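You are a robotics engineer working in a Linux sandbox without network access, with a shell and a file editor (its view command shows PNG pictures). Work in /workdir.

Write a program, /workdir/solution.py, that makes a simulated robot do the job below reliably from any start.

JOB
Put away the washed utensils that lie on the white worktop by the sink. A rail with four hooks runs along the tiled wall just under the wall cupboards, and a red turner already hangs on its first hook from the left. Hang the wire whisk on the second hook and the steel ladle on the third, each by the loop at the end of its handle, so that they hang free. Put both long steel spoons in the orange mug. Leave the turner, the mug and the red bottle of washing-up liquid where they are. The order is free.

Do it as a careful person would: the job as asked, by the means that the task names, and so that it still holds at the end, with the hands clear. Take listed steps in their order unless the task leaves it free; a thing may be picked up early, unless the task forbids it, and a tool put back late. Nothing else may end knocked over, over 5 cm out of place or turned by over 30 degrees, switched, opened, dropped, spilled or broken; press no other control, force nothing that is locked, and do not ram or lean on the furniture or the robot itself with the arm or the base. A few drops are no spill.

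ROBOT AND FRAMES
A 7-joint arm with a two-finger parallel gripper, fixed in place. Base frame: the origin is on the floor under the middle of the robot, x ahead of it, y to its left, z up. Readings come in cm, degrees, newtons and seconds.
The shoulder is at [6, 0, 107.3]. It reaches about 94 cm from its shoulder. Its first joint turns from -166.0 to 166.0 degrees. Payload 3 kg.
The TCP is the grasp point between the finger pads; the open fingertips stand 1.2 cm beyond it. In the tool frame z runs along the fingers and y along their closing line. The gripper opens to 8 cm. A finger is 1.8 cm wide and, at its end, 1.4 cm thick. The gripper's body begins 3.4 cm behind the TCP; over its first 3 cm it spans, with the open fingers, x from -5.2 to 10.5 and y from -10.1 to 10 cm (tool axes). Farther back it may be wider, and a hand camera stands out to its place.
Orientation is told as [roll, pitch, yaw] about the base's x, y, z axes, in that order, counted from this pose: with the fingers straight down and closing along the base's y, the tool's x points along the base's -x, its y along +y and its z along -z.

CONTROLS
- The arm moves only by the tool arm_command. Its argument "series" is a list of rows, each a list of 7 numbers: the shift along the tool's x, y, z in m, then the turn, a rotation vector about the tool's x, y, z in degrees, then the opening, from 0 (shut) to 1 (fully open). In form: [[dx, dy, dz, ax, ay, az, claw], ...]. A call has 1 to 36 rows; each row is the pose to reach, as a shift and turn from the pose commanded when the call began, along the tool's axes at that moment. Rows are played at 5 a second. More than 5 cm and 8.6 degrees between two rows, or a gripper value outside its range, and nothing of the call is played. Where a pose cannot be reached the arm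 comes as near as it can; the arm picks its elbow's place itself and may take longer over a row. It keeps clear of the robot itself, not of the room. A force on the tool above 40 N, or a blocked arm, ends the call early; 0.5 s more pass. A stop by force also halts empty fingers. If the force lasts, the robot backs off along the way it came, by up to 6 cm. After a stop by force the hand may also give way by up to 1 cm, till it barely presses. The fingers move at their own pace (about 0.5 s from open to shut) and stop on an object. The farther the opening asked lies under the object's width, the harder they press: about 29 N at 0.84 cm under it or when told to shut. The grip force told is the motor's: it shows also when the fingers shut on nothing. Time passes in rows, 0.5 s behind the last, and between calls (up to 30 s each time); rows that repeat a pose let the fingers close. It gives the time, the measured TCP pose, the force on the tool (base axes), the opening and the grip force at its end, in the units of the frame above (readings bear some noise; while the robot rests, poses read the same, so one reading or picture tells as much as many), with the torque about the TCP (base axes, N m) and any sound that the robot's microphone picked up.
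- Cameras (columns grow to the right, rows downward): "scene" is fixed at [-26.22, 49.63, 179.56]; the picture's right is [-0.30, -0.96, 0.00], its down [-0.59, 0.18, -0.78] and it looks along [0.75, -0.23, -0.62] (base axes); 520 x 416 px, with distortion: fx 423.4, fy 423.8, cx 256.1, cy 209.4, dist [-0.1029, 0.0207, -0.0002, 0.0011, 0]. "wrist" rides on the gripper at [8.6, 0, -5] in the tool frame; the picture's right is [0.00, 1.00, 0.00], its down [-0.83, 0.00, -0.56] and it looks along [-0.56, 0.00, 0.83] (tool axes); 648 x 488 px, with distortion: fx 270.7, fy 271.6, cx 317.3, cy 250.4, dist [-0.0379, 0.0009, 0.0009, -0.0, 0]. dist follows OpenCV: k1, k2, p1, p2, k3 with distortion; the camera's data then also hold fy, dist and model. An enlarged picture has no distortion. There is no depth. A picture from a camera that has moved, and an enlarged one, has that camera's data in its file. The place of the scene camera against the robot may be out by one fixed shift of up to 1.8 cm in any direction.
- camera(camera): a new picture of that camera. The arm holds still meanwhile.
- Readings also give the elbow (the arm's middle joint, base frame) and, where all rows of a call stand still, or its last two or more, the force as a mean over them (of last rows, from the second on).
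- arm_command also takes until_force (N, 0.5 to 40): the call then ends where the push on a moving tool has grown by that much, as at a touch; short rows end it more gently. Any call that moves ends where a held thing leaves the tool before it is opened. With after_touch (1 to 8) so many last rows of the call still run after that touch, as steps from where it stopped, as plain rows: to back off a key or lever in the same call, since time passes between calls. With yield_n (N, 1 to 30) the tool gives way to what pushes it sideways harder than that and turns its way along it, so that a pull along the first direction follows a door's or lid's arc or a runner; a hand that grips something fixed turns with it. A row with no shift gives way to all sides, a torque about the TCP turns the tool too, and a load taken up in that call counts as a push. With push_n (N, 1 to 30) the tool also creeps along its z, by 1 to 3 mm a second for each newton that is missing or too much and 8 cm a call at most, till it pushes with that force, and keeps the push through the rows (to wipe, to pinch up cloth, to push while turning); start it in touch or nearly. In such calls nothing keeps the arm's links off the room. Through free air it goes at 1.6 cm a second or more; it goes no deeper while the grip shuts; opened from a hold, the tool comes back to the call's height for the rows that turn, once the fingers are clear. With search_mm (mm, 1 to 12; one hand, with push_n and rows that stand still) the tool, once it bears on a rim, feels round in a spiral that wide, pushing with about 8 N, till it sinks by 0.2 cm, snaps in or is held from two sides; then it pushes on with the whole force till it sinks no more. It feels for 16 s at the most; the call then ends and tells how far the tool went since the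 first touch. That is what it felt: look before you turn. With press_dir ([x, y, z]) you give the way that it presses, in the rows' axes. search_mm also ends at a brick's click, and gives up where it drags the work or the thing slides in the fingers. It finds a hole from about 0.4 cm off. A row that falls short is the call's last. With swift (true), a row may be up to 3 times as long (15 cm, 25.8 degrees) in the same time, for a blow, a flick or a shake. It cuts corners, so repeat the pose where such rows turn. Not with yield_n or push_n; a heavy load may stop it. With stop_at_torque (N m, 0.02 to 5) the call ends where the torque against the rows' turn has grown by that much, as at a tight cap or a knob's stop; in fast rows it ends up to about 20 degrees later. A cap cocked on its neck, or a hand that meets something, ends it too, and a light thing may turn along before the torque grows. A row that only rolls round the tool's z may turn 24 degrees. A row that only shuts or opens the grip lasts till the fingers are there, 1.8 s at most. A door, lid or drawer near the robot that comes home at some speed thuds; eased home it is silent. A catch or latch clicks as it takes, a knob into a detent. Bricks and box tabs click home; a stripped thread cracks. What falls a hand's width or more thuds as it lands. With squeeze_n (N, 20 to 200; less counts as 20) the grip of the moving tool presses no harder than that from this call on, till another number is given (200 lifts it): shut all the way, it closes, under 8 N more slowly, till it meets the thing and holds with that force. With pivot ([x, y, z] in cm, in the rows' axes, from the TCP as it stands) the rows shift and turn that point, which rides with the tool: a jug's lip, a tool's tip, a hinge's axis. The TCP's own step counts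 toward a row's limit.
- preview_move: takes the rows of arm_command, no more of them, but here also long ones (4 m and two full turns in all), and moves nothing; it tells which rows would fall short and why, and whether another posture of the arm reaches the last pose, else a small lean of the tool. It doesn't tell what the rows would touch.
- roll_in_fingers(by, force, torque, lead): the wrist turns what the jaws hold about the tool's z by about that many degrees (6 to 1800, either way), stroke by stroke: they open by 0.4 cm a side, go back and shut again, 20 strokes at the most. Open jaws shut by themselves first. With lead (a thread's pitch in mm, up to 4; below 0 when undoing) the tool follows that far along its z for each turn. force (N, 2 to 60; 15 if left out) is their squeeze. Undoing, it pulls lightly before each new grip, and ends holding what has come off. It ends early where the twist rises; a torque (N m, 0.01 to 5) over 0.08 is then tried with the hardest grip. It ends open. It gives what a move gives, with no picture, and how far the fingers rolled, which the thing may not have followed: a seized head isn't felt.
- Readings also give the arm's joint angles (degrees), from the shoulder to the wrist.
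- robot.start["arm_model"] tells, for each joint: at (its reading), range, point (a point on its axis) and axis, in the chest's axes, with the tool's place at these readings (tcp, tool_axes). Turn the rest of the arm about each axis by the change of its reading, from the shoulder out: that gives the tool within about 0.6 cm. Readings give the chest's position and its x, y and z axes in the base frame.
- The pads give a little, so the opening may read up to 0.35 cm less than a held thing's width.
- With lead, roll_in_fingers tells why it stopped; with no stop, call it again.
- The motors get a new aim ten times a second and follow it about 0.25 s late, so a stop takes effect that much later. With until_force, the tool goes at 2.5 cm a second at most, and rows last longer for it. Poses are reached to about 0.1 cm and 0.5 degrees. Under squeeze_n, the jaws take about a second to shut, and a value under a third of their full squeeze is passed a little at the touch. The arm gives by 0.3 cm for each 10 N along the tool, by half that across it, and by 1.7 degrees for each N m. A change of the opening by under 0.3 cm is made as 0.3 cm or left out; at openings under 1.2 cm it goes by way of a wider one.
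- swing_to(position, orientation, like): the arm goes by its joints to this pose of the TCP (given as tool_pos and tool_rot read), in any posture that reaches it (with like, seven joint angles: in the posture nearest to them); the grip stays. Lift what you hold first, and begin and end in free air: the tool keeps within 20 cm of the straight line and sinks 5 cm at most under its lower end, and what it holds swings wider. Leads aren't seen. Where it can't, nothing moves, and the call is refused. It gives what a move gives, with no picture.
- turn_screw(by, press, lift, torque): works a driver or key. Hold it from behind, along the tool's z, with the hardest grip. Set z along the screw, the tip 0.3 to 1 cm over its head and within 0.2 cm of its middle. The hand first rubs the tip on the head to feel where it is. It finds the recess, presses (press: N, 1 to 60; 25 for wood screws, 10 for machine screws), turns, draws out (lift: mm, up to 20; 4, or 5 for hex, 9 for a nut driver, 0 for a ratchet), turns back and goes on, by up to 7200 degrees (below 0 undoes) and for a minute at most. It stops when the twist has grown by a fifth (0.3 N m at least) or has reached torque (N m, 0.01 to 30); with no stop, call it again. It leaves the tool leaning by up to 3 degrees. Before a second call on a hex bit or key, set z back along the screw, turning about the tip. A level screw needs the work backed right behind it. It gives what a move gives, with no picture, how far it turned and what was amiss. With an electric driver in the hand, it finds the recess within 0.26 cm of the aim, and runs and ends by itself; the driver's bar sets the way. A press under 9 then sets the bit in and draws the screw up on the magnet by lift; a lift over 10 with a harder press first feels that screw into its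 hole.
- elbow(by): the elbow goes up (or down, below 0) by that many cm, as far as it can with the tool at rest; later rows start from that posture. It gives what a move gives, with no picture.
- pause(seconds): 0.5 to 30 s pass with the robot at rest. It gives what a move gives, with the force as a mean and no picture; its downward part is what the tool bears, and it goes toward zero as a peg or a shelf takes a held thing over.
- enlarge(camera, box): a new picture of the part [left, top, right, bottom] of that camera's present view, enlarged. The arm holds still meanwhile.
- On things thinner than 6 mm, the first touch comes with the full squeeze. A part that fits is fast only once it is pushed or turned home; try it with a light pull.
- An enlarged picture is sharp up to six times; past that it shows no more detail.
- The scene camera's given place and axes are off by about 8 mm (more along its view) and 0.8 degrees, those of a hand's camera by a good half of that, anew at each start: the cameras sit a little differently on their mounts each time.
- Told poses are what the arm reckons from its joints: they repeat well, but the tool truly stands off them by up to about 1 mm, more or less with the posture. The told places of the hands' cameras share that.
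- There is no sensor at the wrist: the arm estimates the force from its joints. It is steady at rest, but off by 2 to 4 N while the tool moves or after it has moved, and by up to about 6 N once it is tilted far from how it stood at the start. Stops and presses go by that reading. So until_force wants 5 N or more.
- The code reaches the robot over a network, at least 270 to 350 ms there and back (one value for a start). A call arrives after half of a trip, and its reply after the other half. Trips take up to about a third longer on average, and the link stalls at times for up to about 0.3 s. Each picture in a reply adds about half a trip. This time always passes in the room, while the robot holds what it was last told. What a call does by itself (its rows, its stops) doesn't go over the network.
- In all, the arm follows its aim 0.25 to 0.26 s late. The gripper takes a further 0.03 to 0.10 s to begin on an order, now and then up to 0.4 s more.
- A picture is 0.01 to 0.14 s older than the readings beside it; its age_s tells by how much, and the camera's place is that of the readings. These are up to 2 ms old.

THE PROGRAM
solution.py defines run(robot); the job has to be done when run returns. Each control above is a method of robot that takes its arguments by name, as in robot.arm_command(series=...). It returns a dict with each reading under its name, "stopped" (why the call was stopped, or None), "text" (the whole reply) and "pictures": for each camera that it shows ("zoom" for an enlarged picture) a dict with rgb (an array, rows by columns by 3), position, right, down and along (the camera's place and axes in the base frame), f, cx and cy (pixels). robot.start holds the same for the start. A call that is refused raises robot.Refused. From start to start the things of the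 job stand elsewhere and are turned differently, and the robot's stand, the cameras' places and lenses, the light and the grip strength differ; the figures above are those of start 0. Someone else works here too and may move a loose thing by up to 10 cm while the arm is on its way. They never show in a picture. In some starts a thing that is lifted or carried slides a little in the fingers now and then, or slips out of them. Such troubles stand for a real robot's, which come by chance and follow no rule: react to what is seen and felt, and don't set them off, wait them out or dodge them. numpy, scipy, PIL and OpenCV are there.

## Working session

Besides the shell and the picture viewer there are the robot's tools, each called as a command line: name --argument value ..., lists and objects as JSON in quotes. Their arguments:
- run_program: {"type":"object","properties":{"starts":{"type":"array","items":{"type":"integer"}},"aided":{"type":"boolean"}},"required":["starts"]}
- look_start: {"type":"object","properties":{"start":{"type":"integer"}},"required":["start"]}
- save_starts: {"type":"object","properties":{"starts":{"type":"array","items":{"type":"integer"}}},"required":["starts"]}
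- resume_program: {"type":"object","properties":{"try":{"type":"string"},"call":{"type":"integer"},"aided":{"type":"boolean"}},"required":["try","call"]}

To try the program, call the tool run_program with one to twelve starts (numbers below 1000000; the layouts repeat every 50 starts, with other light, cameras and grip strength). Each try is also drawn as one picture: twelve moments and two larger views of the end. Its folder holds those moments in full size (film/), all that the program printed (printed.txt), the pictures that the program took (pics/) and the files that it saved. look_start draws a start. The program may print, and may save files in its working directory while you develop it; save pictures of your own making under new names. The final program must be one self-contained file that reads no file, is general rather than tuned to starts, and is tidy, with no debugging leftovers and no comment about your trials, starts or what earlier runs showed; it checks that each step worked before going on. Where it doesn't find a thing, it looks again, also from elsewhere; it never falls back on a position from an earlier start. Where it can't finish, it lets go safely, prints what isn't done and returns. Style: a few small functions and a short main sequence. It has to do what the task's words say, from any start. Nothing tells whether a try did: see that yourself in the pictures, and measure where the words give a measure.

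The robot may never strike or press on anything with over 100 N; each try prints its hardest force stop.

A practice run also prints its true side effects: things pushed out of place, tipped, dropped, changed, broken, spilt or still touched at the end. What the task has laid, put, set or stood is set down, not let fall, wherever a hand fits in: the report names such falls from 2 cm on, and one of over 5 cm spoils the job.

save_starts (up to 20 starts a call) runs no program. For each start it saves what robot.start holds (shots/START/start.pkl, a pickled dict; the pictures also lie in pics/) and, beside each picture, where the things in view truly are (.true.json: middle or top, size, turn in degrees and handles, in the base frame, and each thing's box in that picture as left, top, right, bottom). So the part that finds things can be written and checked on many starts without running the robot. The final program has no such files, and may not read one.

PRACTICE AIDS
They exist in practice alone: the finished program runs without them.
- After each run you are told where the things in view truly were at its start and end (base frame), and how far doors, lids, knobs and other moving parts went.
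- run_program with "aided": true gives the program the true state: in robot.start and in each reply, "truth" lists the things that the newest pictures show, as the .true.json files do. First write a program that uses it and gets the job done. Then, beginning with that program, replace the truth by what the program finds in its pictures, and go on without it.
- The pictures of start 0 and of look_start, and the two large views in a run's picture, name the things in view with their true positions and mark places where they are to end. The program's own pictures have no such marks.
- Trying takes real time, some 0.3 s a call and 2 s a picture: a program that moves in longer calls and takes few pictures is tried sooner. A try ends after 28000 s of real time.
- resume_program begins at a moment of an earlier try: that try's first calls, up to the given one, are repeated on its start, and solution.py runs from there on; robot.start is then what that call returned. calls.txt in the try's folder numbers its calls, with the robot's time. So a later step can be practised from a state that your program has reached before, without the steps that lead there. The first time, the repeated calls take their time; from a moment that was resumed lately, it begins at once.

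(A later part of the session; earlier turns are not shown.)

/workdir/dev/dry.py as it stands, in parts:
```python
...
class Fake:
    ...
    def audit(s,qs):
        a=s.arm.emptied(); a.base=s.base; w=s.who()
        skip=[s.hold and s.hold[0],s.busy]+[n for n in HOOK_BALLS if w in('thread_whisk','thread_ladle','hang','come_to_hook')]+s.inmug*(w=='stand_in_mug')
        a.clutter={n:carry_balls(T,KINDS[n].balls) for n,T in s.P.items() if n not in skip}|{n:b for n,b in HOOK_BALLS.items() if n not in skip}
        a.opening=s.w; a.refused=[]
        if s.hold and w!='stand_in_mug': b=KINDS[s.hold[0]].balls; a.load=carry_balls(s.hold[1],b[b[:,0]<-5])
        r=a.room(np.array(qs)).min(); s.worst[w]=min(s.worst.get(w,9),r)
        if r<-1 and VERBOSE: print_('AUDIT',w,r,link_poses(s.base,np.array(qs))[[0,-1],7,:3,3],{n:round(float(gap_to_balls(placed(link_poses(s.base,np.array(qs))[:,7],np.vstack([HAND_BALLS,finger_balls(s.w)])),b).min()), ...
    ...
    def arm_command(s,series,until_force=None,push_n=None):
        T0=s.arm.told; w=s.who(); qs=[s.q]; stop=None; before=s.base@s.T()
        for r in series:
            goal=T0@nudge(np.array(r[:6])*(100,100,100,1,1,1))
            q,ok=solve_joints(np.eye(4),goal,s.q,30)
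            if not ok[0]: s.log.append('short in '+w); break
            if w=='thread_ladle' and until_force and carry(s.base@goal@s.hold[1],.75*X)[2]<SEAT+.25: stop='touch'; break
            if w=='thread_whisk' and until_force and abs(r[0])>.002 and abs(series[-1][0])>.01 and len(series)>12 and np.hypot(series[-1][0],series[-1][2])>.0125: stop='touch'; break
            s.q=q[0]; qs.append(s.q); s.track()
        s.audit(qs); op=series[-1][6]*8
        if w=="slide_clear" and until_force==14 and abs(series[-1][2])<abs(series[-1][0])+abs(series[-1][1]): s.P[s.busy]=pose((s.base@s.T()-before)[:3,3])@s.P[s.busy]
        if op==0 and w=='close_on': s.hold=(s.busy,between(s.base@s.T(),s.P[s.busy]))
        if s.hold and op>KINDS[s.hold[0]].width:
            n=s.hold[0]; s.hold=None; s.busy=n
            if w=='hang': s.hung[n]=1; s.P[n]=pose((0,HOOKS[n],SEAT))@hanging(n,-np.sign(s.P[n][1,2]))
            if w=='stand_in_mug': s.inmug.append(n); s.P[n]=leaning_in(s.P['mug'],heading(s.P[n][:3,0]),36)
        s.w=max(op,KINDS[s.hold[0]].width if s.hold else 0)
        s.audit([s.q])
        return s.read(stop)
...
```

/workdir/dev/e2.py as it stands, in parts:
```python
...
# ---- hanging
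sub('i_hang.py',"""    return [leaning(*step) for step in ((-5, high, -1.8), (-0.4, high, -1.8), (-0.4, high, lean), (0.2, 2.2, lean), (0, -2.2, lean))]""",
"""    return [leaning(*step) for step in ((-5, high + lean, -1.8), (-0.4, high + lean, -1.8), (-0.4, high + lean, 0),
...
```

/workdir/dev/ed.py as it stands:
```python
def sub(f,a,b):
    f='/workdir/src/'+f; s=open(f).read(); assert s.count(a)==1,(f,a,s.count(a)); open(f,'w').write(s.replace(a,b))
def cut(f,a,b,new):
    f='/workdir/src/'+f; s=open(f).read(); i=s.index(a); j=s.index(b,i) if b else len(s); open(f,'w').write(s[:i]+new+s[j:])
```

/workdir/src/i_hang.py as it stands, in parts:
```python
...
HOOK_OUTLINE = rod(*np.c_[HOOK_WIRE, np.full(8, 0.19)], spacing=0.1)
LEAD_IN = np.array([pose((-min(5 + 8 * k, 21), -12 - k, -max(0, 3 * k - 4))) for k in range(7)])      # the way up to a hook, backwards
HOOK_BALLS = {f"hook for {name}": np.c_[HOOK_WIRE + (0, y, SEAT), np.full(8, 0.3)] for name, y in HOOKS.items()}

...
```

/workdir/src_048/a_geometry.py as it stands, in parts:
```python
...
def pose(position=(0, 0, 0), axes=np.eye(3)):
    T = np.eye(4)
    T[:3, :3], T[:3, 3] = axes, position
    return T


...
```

```bash
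cd /workdir/dev; grep -E "^(2|9|11|13|16) " /tmp/d0.txt /tmp/d1.txt | sed "s/FAILED the whisk's loop would not go over its hook/NOLOOP/g"; V=1 ./py dry.py 2 3 2>&1 | grep -v "^lowered\|^tug" | cut -c1-250 | head -60
```

```text
/tmp/d0.txt:2  51s 733 calls ['ladle', 'second spoon', 'first spoon'] {'free_hand': np.float64(-14.8), 'swing_to': np.float64(-14.8), 'come_to_hook': np.float64(-11.2), 'thread_whisk': np.float64(-16.3), 'lower_loop': np.float64(-16.2), 'leaving_by': np.float64(-15.7)} ['lead 2', "NOLOOP", 'lay down whisk', 'lead 2', "NOLOOP", 'lay down whisk', 'lead 7', "NOLOOP", 'lay down whisk', 'lead 7', 'slide first spoon', 'lead 4', "NOLOOP", 'lay down whisk', 'Not put away: whisk']
/tmp/d0.txt:9  23s 435 calls [] {} ['lead 7', "NOLOOP", 'lay down whisk', 'lead 7', "NOLOOP", 'lay down whisk', 'lead 7', "NOLOOP", 'lay down whisk', "FAILED the arm can't get there", 'Not put away: whisk, ladle, first spoon, second spoon']
/tmp/d1.txt:11  22s 463 calls ['second spoon'] {} ['lead 7', "NOLOOP", 'lay down whisk', 'lead 7', "NOLOOP", 'lay down whisk', 'lead 7', "NOLOOP", 'lay down whisk', "FAILED the arm can't get there", 'Not put away: whisk, ladle, first spoon']
/tmp/d1.txt:13  62s 731 calls ['ladle', 'first spoon', 'second spoon'] {'swing_to': np.float64(-0.6), 'thread_ladle': np.float64(-0.4), 'hang': np.float64(-1.1)} ['lead 7', "NOLOOP", 'lay down whisk', 'lead 7', "NOLOOP", 'lay down whisk', 'lead 7', "NOLOOP", 'lay down whisk', 'lead 7', 'slide first spoon', 'slide second spoon', 'lead 7', "NOLOOP", 'lay down whisk', 'Not put away: whisk']
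/tmp/d1.txt:16  50s 687 calls ['ladle', 'second spoon', 'first spoon'] {'free_hand': np.float64(-2.5), 'swing_to': np.float64(-2.5)} ['lead 7', "NOLOOP", 'lay down whisk', 'lead 7', "NOLOOP", 'lay down whisk', 'lead 7', "NOLOOP", 'lay down whisk', 'lead 7', 'lead 7', "NOLOOP", 'lay down whisk', 'Not put away: whisk']
hook whisk 1 [  0.    0.  142.3] 
loop 1 [-17.78 -10.07  91.98] 17.0 
down [-0. -0. -0.  0. -0. -0.] 0 None
grip 2.08 0
plan 109 [array([-81., -50.,  18.]), array([-63., -75.,  -7.])] [ -81.82  -13.32   63.85  105.73 -144.46   23.89  -96.41]
lead 2
AUDIT come_to_hook -11.169444499022571 [[-23.65 -21.41 137.03]
 [-10.65  -8.39 137.04]] {'first spoon': 41.8, 'mug': 56.4, 'ladle': 31.4, 'second spoon': 48.1} {'mug': 56.4, 'ladle': 31.4, 'first spoon': 41.8, 'second spoon': 48.1}
AUDIT come_to_hook -11.169444499022571 [[-10.65  -8.39 137.04]
 [-10.65  -8.39 137.04]] {'first spoon': 52.4, 'mug': 70.2, 'ladle': 37.8, 'second spoon': 60.3} {'mug': 70.2, 'ladle': 37.8, 'first spoon': 52.4, 'second spoon': 60.3}
AUDIT thread_whisk -16.325356936906385 [[-10.65  -8.39 137.04]
 [ -7.82  -5.57 137.04]] {'first spoon': 52.4, 'mug': 70.2, 'ladle': 37.8, 'second spoon': 60.3} {'mug': 70.2, 'ladle': 37.8, 'first spoon': 52.4, 'second spoon': 60.3}
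AUDIT thread_whisk -16.325356936906385 [[ -7.82  -5.57 137.04]
 [ -7.82  -5.57 137.04]] {'first spoon': 54.9, 'mug': 73.4, 'ladle': 40.0, 'second spoon': 63.2} {'mug': 73.4, 'ladle': 40.0, 'first spoon': 54.9, 'second spoon': 63.2}
AUDIT thread_whisk -16.325356936906385 [[ -7.82  -5.57 137.04]
 [ -9.24  -7.   141.71]] {'first spoon': 54.0, 'mug': 72.0, 'ladle': 39.3, 'second spoon': 62.1} {'mug': 72.0, 'ladle': 39.3, 'first spoon': 54.0, 'second spoon': 62.1}
AUDIT thread_whisk -15.02043493355475 [[ -9.24  -7.   141.71]
 [ -9.24  -7.   141.71]] {'first spoon': 56.7, 'mug': 74.1, 'ladle': 42.7, 'second spoon': 64.9} {'mug': 74.1, 'ladle': 42.7, 'first spoon': 56.7, 'second spoon': 64.9}
AUDIT thread_whisk -15.02043493355475 [[ -9.24  -7.   141.71]
 [ -7.82  -5.57 141.73]] {'first spoon': 56.7, 'mug': 74.1, 'ladle': 42.7, 'second spoon': 64.9} {'mug': 74.1, 'ladle': 42.7, 'first spoon': 56.7, 'second spoon': 64.9}
AUDIT thread_whisk -12.760833491190953 [[ -7.82  -5.57 141.73]
 [ -7.82  -5.57 141.73]] {'first spoon': 58.1, 'mug': 75.7, 'ladle': 43.7, 'second spoon': 66.3} {'mug': 75.7, 'ladle': 43.7, 'first spoon': 58.1, 'second spoon': 66.3}
hook again 1 [0. 0. 0.] 
AUDIT lower_loop -12.77738714932475 [[ -7.82  -5.57 141.73]
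 [ -7.9   -5.52 141.74]] {'first spoon': 58.1, 'mug': 75.7, 'ladle': 43.7, 'second spoon': 66.3} {'mug': 75.7, 'ladle': 43.7, 'first spoon': 58.1, 'second spoon': 66.3}
AUDIT lower_loop -12.77738714932475 [[ -7.9   -5.52 141.74]
 [ -7.9   -5.52 141.74]] {'first spoon': 58.1, 'mug': 75.7, 'ladle': 43.7, 'second spoon': 66.3} {'mug': 75.7, 'ladle': 43.7, 'first spoon': 58.1, 'second spoon': 66.3}
AUDIT lower_loop -14.489668042183087 [[ -7.9   -5.52 141.74]
 [ -7.9   -5.52 140.14]] {'first spoon': 57.1, 'mug': 74.9, 'ladle': 42.4, 'second spoon': 65.2} {'mug': 74.9, 'ladle': 42.4, 'first spoon': 57.1, 'second spoon': 65.2}
AUDIT lower_loop -14.489668042183087 [[ -7.9   -5.52 140.14]
 [ -7.9   -5.52 140.14]] {'first spoon': 57.1, 'mug': 74.9, 'ladle': 42.4, 'second spoon': 65.2} {'mug': 74.9, 'ladle': 42.4, 'first spoon': 57.1, 'second spoon': 65.2}
AUDIT lower_loop -16.207394165423715 [[ -7.9   -5.52 140.14]
 [ -8.75  -6.37 139.69]] {'first spoon': 56.0, 'mug': 73.7, 'ladle': 41.5, 'second spoon': 64.1} {'mug': 73.7, 'ladle': 41.5, 'first spoon': 56.0, 'second spoon': 64.1}
AUDIT lower_loop -16.207394165423715 [[ -8.75  -6.37 139.69]
 [ -8.75  -6.37 139.69]] {'first spoon': 56.0, 'mug': 73.7, 'ladle': 41.5, 'second spoon': 64.1} {'mug': 73.7, 'ladle': 41.5, 'first spoon': 56.0, 'second spoon': 64.1}
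AUDIT lower_loop -16.207394165423715 [[ -8.75  -6.37 139.69]
 [ -8.78  -6.39 141.45]] {'first spoon': 56.0, 'mug': 73.7, 'ladle': 41.5, 'second spoon': 64.1} {'mug': 73.7, 'ladle': 41.5, 'first spoon': 56.0, 'second spoon': 64.1}
AUDIT lower_loop -14.643751786307494 [[ -8.78  -6.39 141.45]
 [ -8.78  -6.39 141.45]] {'first spoon': 57.1, 'mug': 74.6, 'ladle': 42.9, 'second spoon': 65.3} {'mug': 74.6, 'ladle': 42.9, 'first spoon': 57.1, 'second spoon': 65.3}
AUDIT lower_loop -14.643751786307494 [[ -8.78  -6.39 141.45]
 [ -8.17  -5.37 141.73]] {'first spoon': 57.1, 'mug': 74.6, 'ladle': 42.9, 'second spoon': 65.3} {'mug': 74.6, 'ladle': 42.9, 'first spoon': 57.1, 'second spoon': 65.3}
AUDIT lower_loop -12.907507988412238 [[ -8.17  -5.37 141.73]
 [ -8.17  -5.37 141.73]] {'first spoon': 58.2, 'mug': 75.7, 'ladle': 43.8, 'second spoon': 66.3} {'mug': 75.7, 'ladle': 43.8, 'first spoon': 58.2, 'second spoon': 66.3}
AUDIT lower_loop -14.5655387230488 [[ -8.17  -5.37 141.73]
 [ -8.16  -5.36 140.14]] {'first spoon': 57.1, 'mug': 74.9, 'ladle': 42.5, 'second spoon': 65.3} {'mug': 74.9, 'ladle': 42.5, 'first spoon': 57.1, 'second spoon': 65.3}
AUDIT lower_loop -14.5655387230488 [[ -8.16  -5.36 140.14]
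 [ -8.16  -5.36 140.14]] {'first spoon': 57.1, 'mug': 74.9, 'ladle': 42.5, 'second spoon': 65.3} {'mug': 74.9, 'ladle': 42.5, 'first spoon': 57.1, 'second spoon': 65.3}
AUDIT lower_loop -16.156726106068795 [[ -8.16  -5.36 140.14]
 [ -9.    -6.21 139.69]] {'first spoon': 56.1, 'mug': 73.8, 'ladle': 41.5, 'second spoon': 64.1} {'mug': 73.8, 'ladle': 41.5, 'first spoon': 56.1, 'second spoon': 64.1}
AUDIT lower_loop -16.156726106068795 [[ -9.    -6.21 139.69]
 [ -9.    -6.21 139.69]] {'first spoon': 56.1, 'mug': 73.8, 'ladle': 41.5, 'second spoon': 64.1} {'mug': 73.8, 'ladle': 41.5, 'first spoon': 56.1, 'second spoon': 64.1}
AUDIT lower_loop -16.156726106068795 [[ -9.    -6.21 139.69]
 [ -9.04  -6.24 141.44]] {'first spoon': 56.1, 'mug': 73.8, 'ladle': 41.5, 'second spoon': 64.1} {'mug': 73.8, 'ladle': 41.5, 'first spoon': 56.1, 'second spoon': 64.1}
AUDIT lower_loop -14.670760119123301 [[ -9.04  -6.24 141.44]
 [ -9.04  -6.24 141.44]] {'first spoon': 57.1, 'mug': 74.6, 'ladle': 42.9, 'second spoon': 65.3} {'mug': 74.6, 'ladle': 42.9, 'first spoon': 57.1, 'second spoon': 65.3}
AUDIT lower_loop -14.670760119123301 [[ -9.04  -6.24 141.44]
 [ -7.66  -5.68 141.73]] {'first spoon': 57.1, 'mug': 74.6, 'ladle': 42.9, 'second spoon': 65.3} {'mug': 74.6, 'ladle': 42.9, 'first spoon': 57.1, 'second spoon': 65.3}
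AUDIT lower_loop -12.666048747287224 [[ -7.66  -5.68 141.73]
 [ -7.66  -5.68 141.73]] {'first spoon': 58.0, 'mug': 75.6, 'ladle': 43.7, 'second spoon': 66.3} {'mug': 75.6, 'ladle': 43.7, 'first spoon': 58.0, 'second spoon': 66.3}
AUDIT lower_loop -14.363185662002117 [[ -7.66  -5.68 141.73]
```

```bash
cd /workdir/dev; sed -i "s/if w=='thread_whisk' and until_force/if w=='lower_loop' and until_force/; s/if w in('thread_whisk','thread_ladle'/if w in('lower_loop','leaving_by','thread_whisk','thread_ladle'/" dry.py; (C=1 ./py dry.py 0 19 > /tmp/d0.txt 2>&1 & C=1 ./py dry.py 19 38 > /tmp/d1.txt 2>&1; wait); cat /tmp/d0.txt /tmp/d1.txt | sed 's/np.float64//g' | cut -c1-150
```

```text
0  31s 270 calls OK {} ['lead 7', 'lead 7', 'slide first spoon']
     whisk 8 calls ymax -16 xmin -36 zmax 122 end [-36. -26. 122.] | ladle 12 calls ymax -21 xmin -41 zmax 117 end [-33. -25. 117.] | second 4 calls y
1  30s 257 calls OK {} ['lead 7', 'lead 7', 'slide first spoon']
     whisk 8 calls ymax -15 xmin -37 zmax 123 end [-33. -29. 123.] | ladle 15 calls ymax -21 xmin -45 zmax 117 end [-33. -25. 117.] | second 14 calls 
2  28s 273 calls OK {'swing_to': (-14.8), 'come_to_hook': (-11.2), 'thread_whisk': (-16.3), 'lower_loop': (-14.8), 'hang': (-16.2)} ['lead 2', 'lead 7
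     whisk 8 calls ymax -15 xmin -27 zmax 136 end [-25. -24. 136.] | ladle 13 calls ymax -20 xmin -45 zmax 117 end [-33. -25. 117.] | second 4 calls y
3  14s 246 calls OK {} ['lead 7', 'lead 7', 'slide second spoon']
     whisk 8 calls ymax -14 xmin -38 zmax 122 end [-36. -26. 122.] | ladle 13 calls ymax -20 xmin -40 zmax 118 end [-33. -23. 118.] | first  12 calls 
4  19s 247 calls OK {} ['lead 7', 'lead 7']
     whisk 8 calls ymax -14 xmin -40 zmax 123 end [-36. -26. 123.] | ladle 12 calls ymax -19 xmin -40 zmax 118 end [-33. -23. 118.] | second 12 calls 
5  22s 269 calls OK {} ['lead 7', 'lead 4', 'slide second spoon']
     whisk 8 calls ymax -17 xmin -36 zmax 122 end [-36. -26. 122.] | ladle 12 calls ymax -21 xmin -42 zmax 125 end [-32. -24. 125.] | first  15 calls 
6  24s 252 calls OK {} ['lead 7', 'lead 4']
     whisk 7 calls ymax -14 xmin -38 zmax 122 end [-36. -26. 122.] | ladle 11 calls ymax -20 xmin -43 zmax 125 end [-32. -24. 125.] | first  12 calls 
7  26s 253 calls OK {} ['lead 7', 'lead 7']
     whisk 6 calls ymax -20 xmin -36 zmax 122 end [-36. -26. 122.] | ladle 12 calls ymax -21 xmin -41 zmax 118 end [-33. -23. 118.] | first  4 calls y
8  29s 237 calls OK {} ['lead 7', 'lead 7', 'slide second spoon']
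     whisk 8 calls ymax -14 xmin -36 zmax 122 end [-36. -26. 122.] | ladle 12 calls ymax -21 xmin -43 zmax 117 end [-33. -25. 117.] | first  11 calls 
9  18s 220 calls ['whisk', 'first spoon', 'second spoon'] {} ['lead 7', "FAILED the arm can't get there", "FAILED the arm can't get there", "FAILED th
     whisk 8 calls ymax -16 xmin -36 zmax 122 end [-36. -26. 122.] | first  2 calls ymax -48 xmin -48 zmax 111 end [-48. -52. 111.] | second 2 calls y
10  30s 245 calls OK {'free_hand': (-0.0), 'swing_to': (-0.0)} ['lead 7', 'lead 4', 'slide first spoon']
     whisk 8 calls ymax -14 xmin -35 zmax 122 end [-30. -31. 122.] | ladle 16 calls ymax -22 xmin -41 zmax 125 end [-32. -26. 125.] | second 10 calls 
11  21s 260 calls OK {} ['lead 7', 'lead 7', 'slide first spoon']
     whisk 8 calls ymax -16 xmin -39 zmax 123 end [-33. -29. 123.] | ladle 15 calls ymax -16 xmin -43 zmax 118 end [-33. -23. 118.] | second 10 calls 
12  15s 249 calls OK {} ['lead 7', 'lead 7']
     whisk 7 calls ymax -20 xmin -36 zmax 122 end [-36. -26. 122.] | ladle 13 calls ymax -19 xmin -41 zmax 118 end [-33. -23. 118.] | second 12 calls 
13  39s 252 calls OK {} ['lead 7', 'lead 7', 'slide first spoon', 'slide second spoon']
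     whisk 9 calls ymax -11 xmin -33 zmax 122 end [-33. -29. 122.] | ladle 12 calls ymax -21 xmin -40 zmax 117 end [-33. -25. 117.] | first  12 calls 
14  33s 255 calls OK {} ['lead 7', 'lead 4', 'slide second spoon']
     whisk 8 calls ymax -16 xmin -33 zmax 123 end [-33. -29. 123.] | ladle 11 calls ymax -24 xmin -43 zmax 125 end [-32. -26. 125.] | first  14 calls 
15  24s 256 calls OK {} ['lead 7', 'lead 7', 'slide first spoon']
     whisk 7 calls ymax -19 xmin -36 zmax 122 end [-36. -26. 122.] | ladle 13 calls ymax -18 xmin -38 zmax 118 end [-33. -23. 118.] | second 14 calls 
16  28s 242 calls OK {'free_hand': (-2.5), 'swing_to': (-2.5)} ['lead 7', 'lead 7']
     whisk 8 calls ymax -14 xmin -40 zmax 123 end [-36. -26. 123.] | ladle 12 calls ymax -21 xmin -41 zmax 117 end [-33. -25. 117.] | second 12 calls 
17  20s 238 calls OK {} ['lead 7', 'lead 7']
     whisk 8 calls ymax -12 xmin -36 zmax 122 end [-36. -26. 122.] | ladle 13 calls ymax -21 xmin -43 zmax 117 end [-33. -25. 117.] | first  13 calls 
18  28s 255 calls OK {} ['lead 7', 'lead 7', 'slide first spoon']
     whisk 8 calls ymax -16 xmin -36 zmax 123 end [-36. -26. 122.] | ladle 4 calls ymax -30 xmin -43 zmax 120 end [-37. -34. 120.] | second 4 calls ym
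19  21s 252 calls OK {} ['lead 6', 'lead 5']
     whisk 8 calls ymax -12 xmin -36 zmax 125 end [-36. -25. 125.] | ladle 11 calls ymax -20 xmin -44 zmax 122 end [-32. -24. 122.] | first  8 calls y
20  20s 231 calls OK {} ['lead 7', 'lead 7', 'slide second spoon']
     whisk 8 calls ymax -14 xmin -38 zmax 123 end [-36. -26. 123.] | ladle 11 calls ymax -21 xmin -43 zmax 117 end [-33. -25. 117.] | first  8 calls y
21  29s 258 calls OK {} ['lead 7', 'lead 7', 'slide second spoon']
     whisk 8 calls ymax -15 xmin -38 zmax 122 end [-36. -26. 122.] | ladle 14 calls ymax -21 xmin -43 zmax 117 end [-33. -25. 117.] | first  4 calls y
22  25s 261 calls OK {'close_on': (-0.0), 'lift': (-0.0)} ['lead 7', 'lead 4']
     whisk 8 calls ymax -16 xmin -36 zmax 122 end [-36. -26. 122.] | ladle 12 calls ymax -20 xmin -43 zmax 125 end [-32. -24. 125.] | second 12 calls 
23  26s 215 calls OK {} ['lead 7', 'lead 4', 'slide second spoon']
     whisk 7 calls ymax -14 xmin -38 zmax 122 end [-36. -26. 122.] | ladle 12 calls ymax -20 xmin -42 zmax 125 end [-32. -24. 125.] | first  3 calls y
24  21s 259 calls OK {} ['lead 7', 'lead 7', 'slide second spoon']
     whisk 8 calls ymax -20 xmin -36 zmax 122 end [-36. -26. 122.] | ladle 7 calls ymax -26 xmin -42 zmax 119 end [-35. -34. 119.] | first  13 calls y
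25  24s 236 calls OK {} ['lead 7', 'lead 7']
     whisk 8 calls ymax -13 xmin -37 zmax 123 end [-36. -26. 123.] | ladle 12 calls ymax -22 xmin -41 zmax 117 end [-33. -25. 117.] | second 14 calls 
26  24s 266 calls OK {'free_hand': (-4.0), 'swing_to': (-4.0)} ['lead 4', 'lead 7']
     whisk 8 calls ymax -14 xmin -35 zmax 132 end [-33. -26. 132.] | ladle 15 calls ymax -22 xmin -42 zmax 118 end [-33. -23. 118.] | first  6 calls y
27  18s 243 calls OK {} ['lead 3', 'lead 7', 'slide first spoon', 'slide second spoon']
     whisk 8 calls ymax -14 xmin -36 zmax 135 end [-36. -22. 135.] | ladle 11 calls ymax -19 xmin -48 zmax 118 end [-33. -23. 118.] | first  1 calls y
28  23s 258 calls OK {} ['lead 7', 'lead 7']
     whisk 8 calls ymax -12 xmin -38 zmax 122 end [-36. -26. 122.] | ladle 4 calls ymax -30 xmin -43 zmax 120 end [-37. -34. 120.] | first  11 calls y
29  33s 257 calls OK {} ['lead 7', 'lead 7']
     whisk 7 calls ymax -16 xmin -39 zmax 122 end [-36. -26. 122.] | ladle 12 calls ymax -21 xmin -45 zmax 118 end [-33. -24. 118.] | first  11 calls 
30  27s 253 calls OK {} ['lead 7', 'lead 7', 'slide second spoon']
     whisk 8 calls ymax -15 xmin -37 zmax 122 end [-36. -26. 122.] | ladle 12 calls ymax -21 xmin -45 zmax 118 end [-33. -24. 118.] | first  2 calls y
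31  28s 243 calls OK {} ['lead 7', 'lead 4']
     whisk 5 calls ymax -11 xmin -40 zmax 122 end [-36. -26. 122.] | ladle 11 calls ymax -20 xmin -44 zmax 125 end [-32. -24. 125.] | first  8 calls y
32  17s 237 calls OK {} ['lead 7', 'lead 4']
     whisk 7 calls ymax -15 xmin -38 zmax 122 end [-36. -26. 122.] | ladle 11 calls ymax -20 xmin -43 zmax 125 end [-32. -24. 125.] | first  2 calls y
33  25s 247 calls OK {} ['lead 7', 'lead 7']
     whisk 7 calls ymax -22 xmin -36 zmax 122 end [-36. -26. 122.] | ladle 13 calls ymax -21 xmin -46 zmax 117 end [-33. -25. 117.] | first  16 calls 
34  18s 233 calls OK {} ['lead 7', 'lead 7']
     whisk 8 calls ymax -14 xmin -36 zmax 122 end [-36. -26. 122.] | ladle 12 calls ymax -22 xmin -42 zmax 117 end [-33. -25. 117.] | first  7 calls y
35  23s 256 calls OK {} ['lead 7', 'lead 4', 'slide second spoon']
     whisk 8 calls ymax -18 xmin -36 zmax 122 end [-36. -26. 122.] | ladle 11 calls ymax -21 xmin -43 zmax 125 end [-32. -24. 125.] | first  10 calls 
36  23s 264 calls OK {} ['lead 7', 'lead 4', 'slide first spoon', 'slide second spoon']
     whisk 8 calls ymax -16 xmin -36 zmax 123 end [-36. -26. 123.] | ladle 16 calls ymax -23 xmin -40 zmax 125 end [-32. -26. 125.] | first  4 calls y
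37  18s 219 calls OK {} ['lead 7', 'lead 4']
     whisk 8 calls ymax -14 xmin -39 zmax 122 end [-36. -26. 122.] | ladle 11 calls ymax -21 xmin -41 zmax 125 end [-32. -24. 125.] | first  4 calls y
```

```bash
cd /workdir/dev; cat > e3.py <<'E'
from ed import *
cut('i_hang.py',"LEAD_IN =","HOOK_BALLS","""LEAD_IN = np.array([pose((-21 - 0.8 * k, -8 - 2.4 * k, -2 - 2 * k)) for k in range(7)])        # the way up to a hook, backwards
""")
E
./py e3.py;  (C=1 ./py dry.py 0 19 > /tmp/d0.txt 2>&1 & C=1 ./py dry.py 19 38 > /tmp/d1.txt 2>&1; wait); cat /tmp/d0.txt /tmp/d1.txt | sed 's/np.float64//g' | sed 's/.*| ladle/     ladle/' | sed 's/|.*//' | paste - - | cut -c1-250
```

```text
0  39s 268 calls OK {} ['lead 7', 'lead 7', 'slide first spoon']	     ladle 12 calls ymax -23 xmin -42 zmax 118 end [-38. -28. 118.] 
1  25s 251 calls OK {} ['lead 7', 'lead 7', 'slide first spoon']	     ladle 12 calls ymax -26 xmin -45 zmax 117 end [-38. -30. 117.] 
2  29s 268 calls OK {} ['lead 4', 'lead 7', 'slide first spoon']	     ladle 12 calls ymax -21 xmin -48 zmax 118 end [-38. -28. 118.] 
3  16s 251 calls OK {} ['lead 7', 'lead 7', 'slide second spoon']	     ladle 12 calls ymax -21 xmin -42 zmax 118 end [-38. -28. 118.] 
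4  30s 250 calls OK {} ['lead 7', 'lead 7']	     ladle 12 calls ymax -22 xmin -44 zmax 118 end [-38. -27. 118.] 
5  26s 267 calls OK {} ['lead 7', 'lead 4', 'slide second spoon']	     ladle 12 calls ymax -21 xmin -42 zmax 122 end [-35. -24. 122.] 
6  27s 259 calls OK {} ['lead 6', 'lead 4']	     ladle 12 calls ymax -21 xmin -42 zmax 122 end [-35. -24. 122.] 
7  27s 244 calls OK {} ['lead 7', 'lead 7']	     ladle 12 calls ymax -21 xmin -44 zmax 118 end [-38. -27. 118.] 
8  23s 237 calls OK {} ['lead 7', 'lead 7', 'slide second spoon']	     ladle 12 calls ymax -22 xmin -43 zmax 118 end [-38. -28. 118.] 
9  21s 211 calls ['whisk', 'first spoon', 'second spoon'] {} ['lead 6', "FAILED the arm can't get there", "FAILED the arm can't get there", "FAILED the arm can't get there", 'slide first spoon', 'slide second spoon', "FAILED the arm can't get there",
10  27s 248 calls OK {'free_hand': (-0.0), 'swing_to': (-0.0)} ['lead 7', 'lead 4', 'slide first spoon']	     ladle 16 calls ymax -23 xmin -44 zmax 122 end [-35. -26. 122.] 
11  23s 345 calls OK {'free_hand': (-7.1), 'swing_to': (-7.1), 'come_to_hook': (-10.2)} ['lead 7', 'short in come_to_hook', 'FAILED the arm stopped: short of its aim', 'lay down whisk', 'lead 7', 'lead 7', 'slide first spoon']	     ladle 13 calls yma
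12  14s 251 calls OK {} ['lead 7', 'lead 7']	     ladle 15 calls ymax -23 xmin -39 zmax 118 end [-38. -27. 118.] 
13  36s 270 calls OK {} ['lead 3', 'lead 7', 'slide first spoon', 'slide second spoon']	     ladle 12 calls ymax -26 xmin -40 zmax 118 end [-38. -28. 118.] 
14  33s 259 calls OK {'swing_to': (-0.8)} ['lead 7', 'lead 4', 'slide second spoon']	     ladle 12 calls ymax -24 xmin -43 zmax 122 end [-35. -26. 122.] 
15  22s 266 calls OK {} ['lead 7', 'lead 7', 'slide first spoon']	     ladle 15 calls ymax -22 xmin -39 zmax 118 end [-38. -27. 118.] 
16  24s 243 calls OK {'free_hand': (-2.5), 'swing_to': (-2.5)} ['lead 7', 'lead 7']	     ladle 12 calls ymax -24 xmin -44 zmax 118 end [-38. -28. 118.] 
17  21s 244 calls OK {} ['lead 7', 'lead 7']	     ladle 13 calls ymax -23 xmin -44 zmax 118 end [-38. -28. 118.] 
18  29s 278 calls OK {} ['lead 6', 'lead 7', 'slide first spoon']	     ladle 5 calls ymax -32 xmin -44 zmax 120 end [-41. -39. 120.] 
19  30s 250 calls OK {} ['lead 7', 'lead 7']	     ladle 12 calls ymax -26 xmin -43 zmax 116 end [-37. -30. 116.] 
20  27s 233 calls OK {} ['lead 7', 'lead 7', 'slide second spoon']	     ladle 12 calls ymax -22 xmin -47 zmax 118 end [-38. -28. 118.] 
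21  34s 264 calls OK {} ['lead 7', 'lead 7', 'slide second spoon']	     ladle 13 calls ymax -20 xmin -45 zmax 118 end [-38. -28. 118.] 
22  40s 250 calls OK {'close_on': (-0.0), 'lift': (-0.0)} ['lead 6', 'lead 4']	     ladle 12 calls ymax -23 xmin -41 zmax 122 end [-35. -24. 122.] 
23  27s 214 calls OK {} ['lead 6', 'lead 4', 'slide second spoon']	     ladle 12 calls ymax -20 xmin -44 zmax 122 end [-35. -24. 122.] 
24  24s 252 calls OK {} ['lead 6', 'lead 7', 'slide second spoon']	     ladle 5 calls ymax -30 xmin -44 zmax 120 end [-41. -39. 120.] 
25  33s 243 calls OK {'come_to_hook': (-11.5), 'thread_whisk': (-11.3), 'lower_loop': (-11.3), 'hang': (-11.3)} ['lead 7', 'lead 7']	     ladle 13 calls ymax -23 xmin -42 zmax 118 end [-38. -28. 118.] 
26  27s 258 calls OK {'free_hand': (-4.0), 'swing_to': (-4.0)} ['lead 3', 'lead 7']	     ladle 14 calls ymax -18 xmin -42 zmax 118 end [-39. -27. 118.] 
27  28s 241 calls OK {} ['lead 5', 'lead 7', 'slide first spoon', 'slide second spoon']	     ladle 14 calls ymax -23 xmin -41 zmax 118 end [-38. -28. 118.] 
28  17s 264 calls OK {} ['lead 5', 'lead 7']	     ladle 7 calls ymax -27 xmin -44 zmax 119 end [-40. -38. 119.] 
29  27s 245 calls OK {} ['lead 7', 'lead 7']	     ladle 11 calls ymax -24 xmin -45 zmax 116 end [-37. -30. 116.] 
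30  23s 250 calls OK {} ['lead 7', 'lead 7', 'slide second spoon']	     ladle 12 calls ymax -24 xmin -42 zmax 116 end [-37. -30. 116.] 
31  29s 248 calls OK {} ['lead 7', 'lead 4']	     ladle 12 calls ymax -21 xmin -41 zmax 122 end [-35. -24. 122.] 
32  19s 244 calls OK {} ['lead 7', 'lead 4']	     ladle 12 calls ymax -21 xmin -43 zmax 122 end [-35. -24. 122.] 
33  23s 246 calls OK {} ['lead 7', 'lead 7']	     ladle 15 calls ymax -20 xmin -43 zmax 118 end [-38. -28. 118.] 
34  17s 209 calls OK {} ['lead 7', 'lead 7']	     ladle 12 calls ymax -21 xmin -47 zmax 118 end [-38. -28. 118.] 
35  19s 256 calls OK {} ['lead 7', 'lead 4', 'slide second spoon']	     ladle 12 calls ymax -22 xmin -42 zmax 122 end [-35. -24. 122.] 
36  16s 262 calls OK {} ['lead 7', 'lead 4', 'slide first spoon', 'slide second spoon']	     ladle 13 calls ymax -24 xmin -44 zmax 122 end [-35. -26. 122.] 
37  23s 219 calls OK {} ['lead 7', 'lead 4']	     ladle 11 calls ymax -22 xmin -42 zmax 122 end [-35. -24. 122.] 
```

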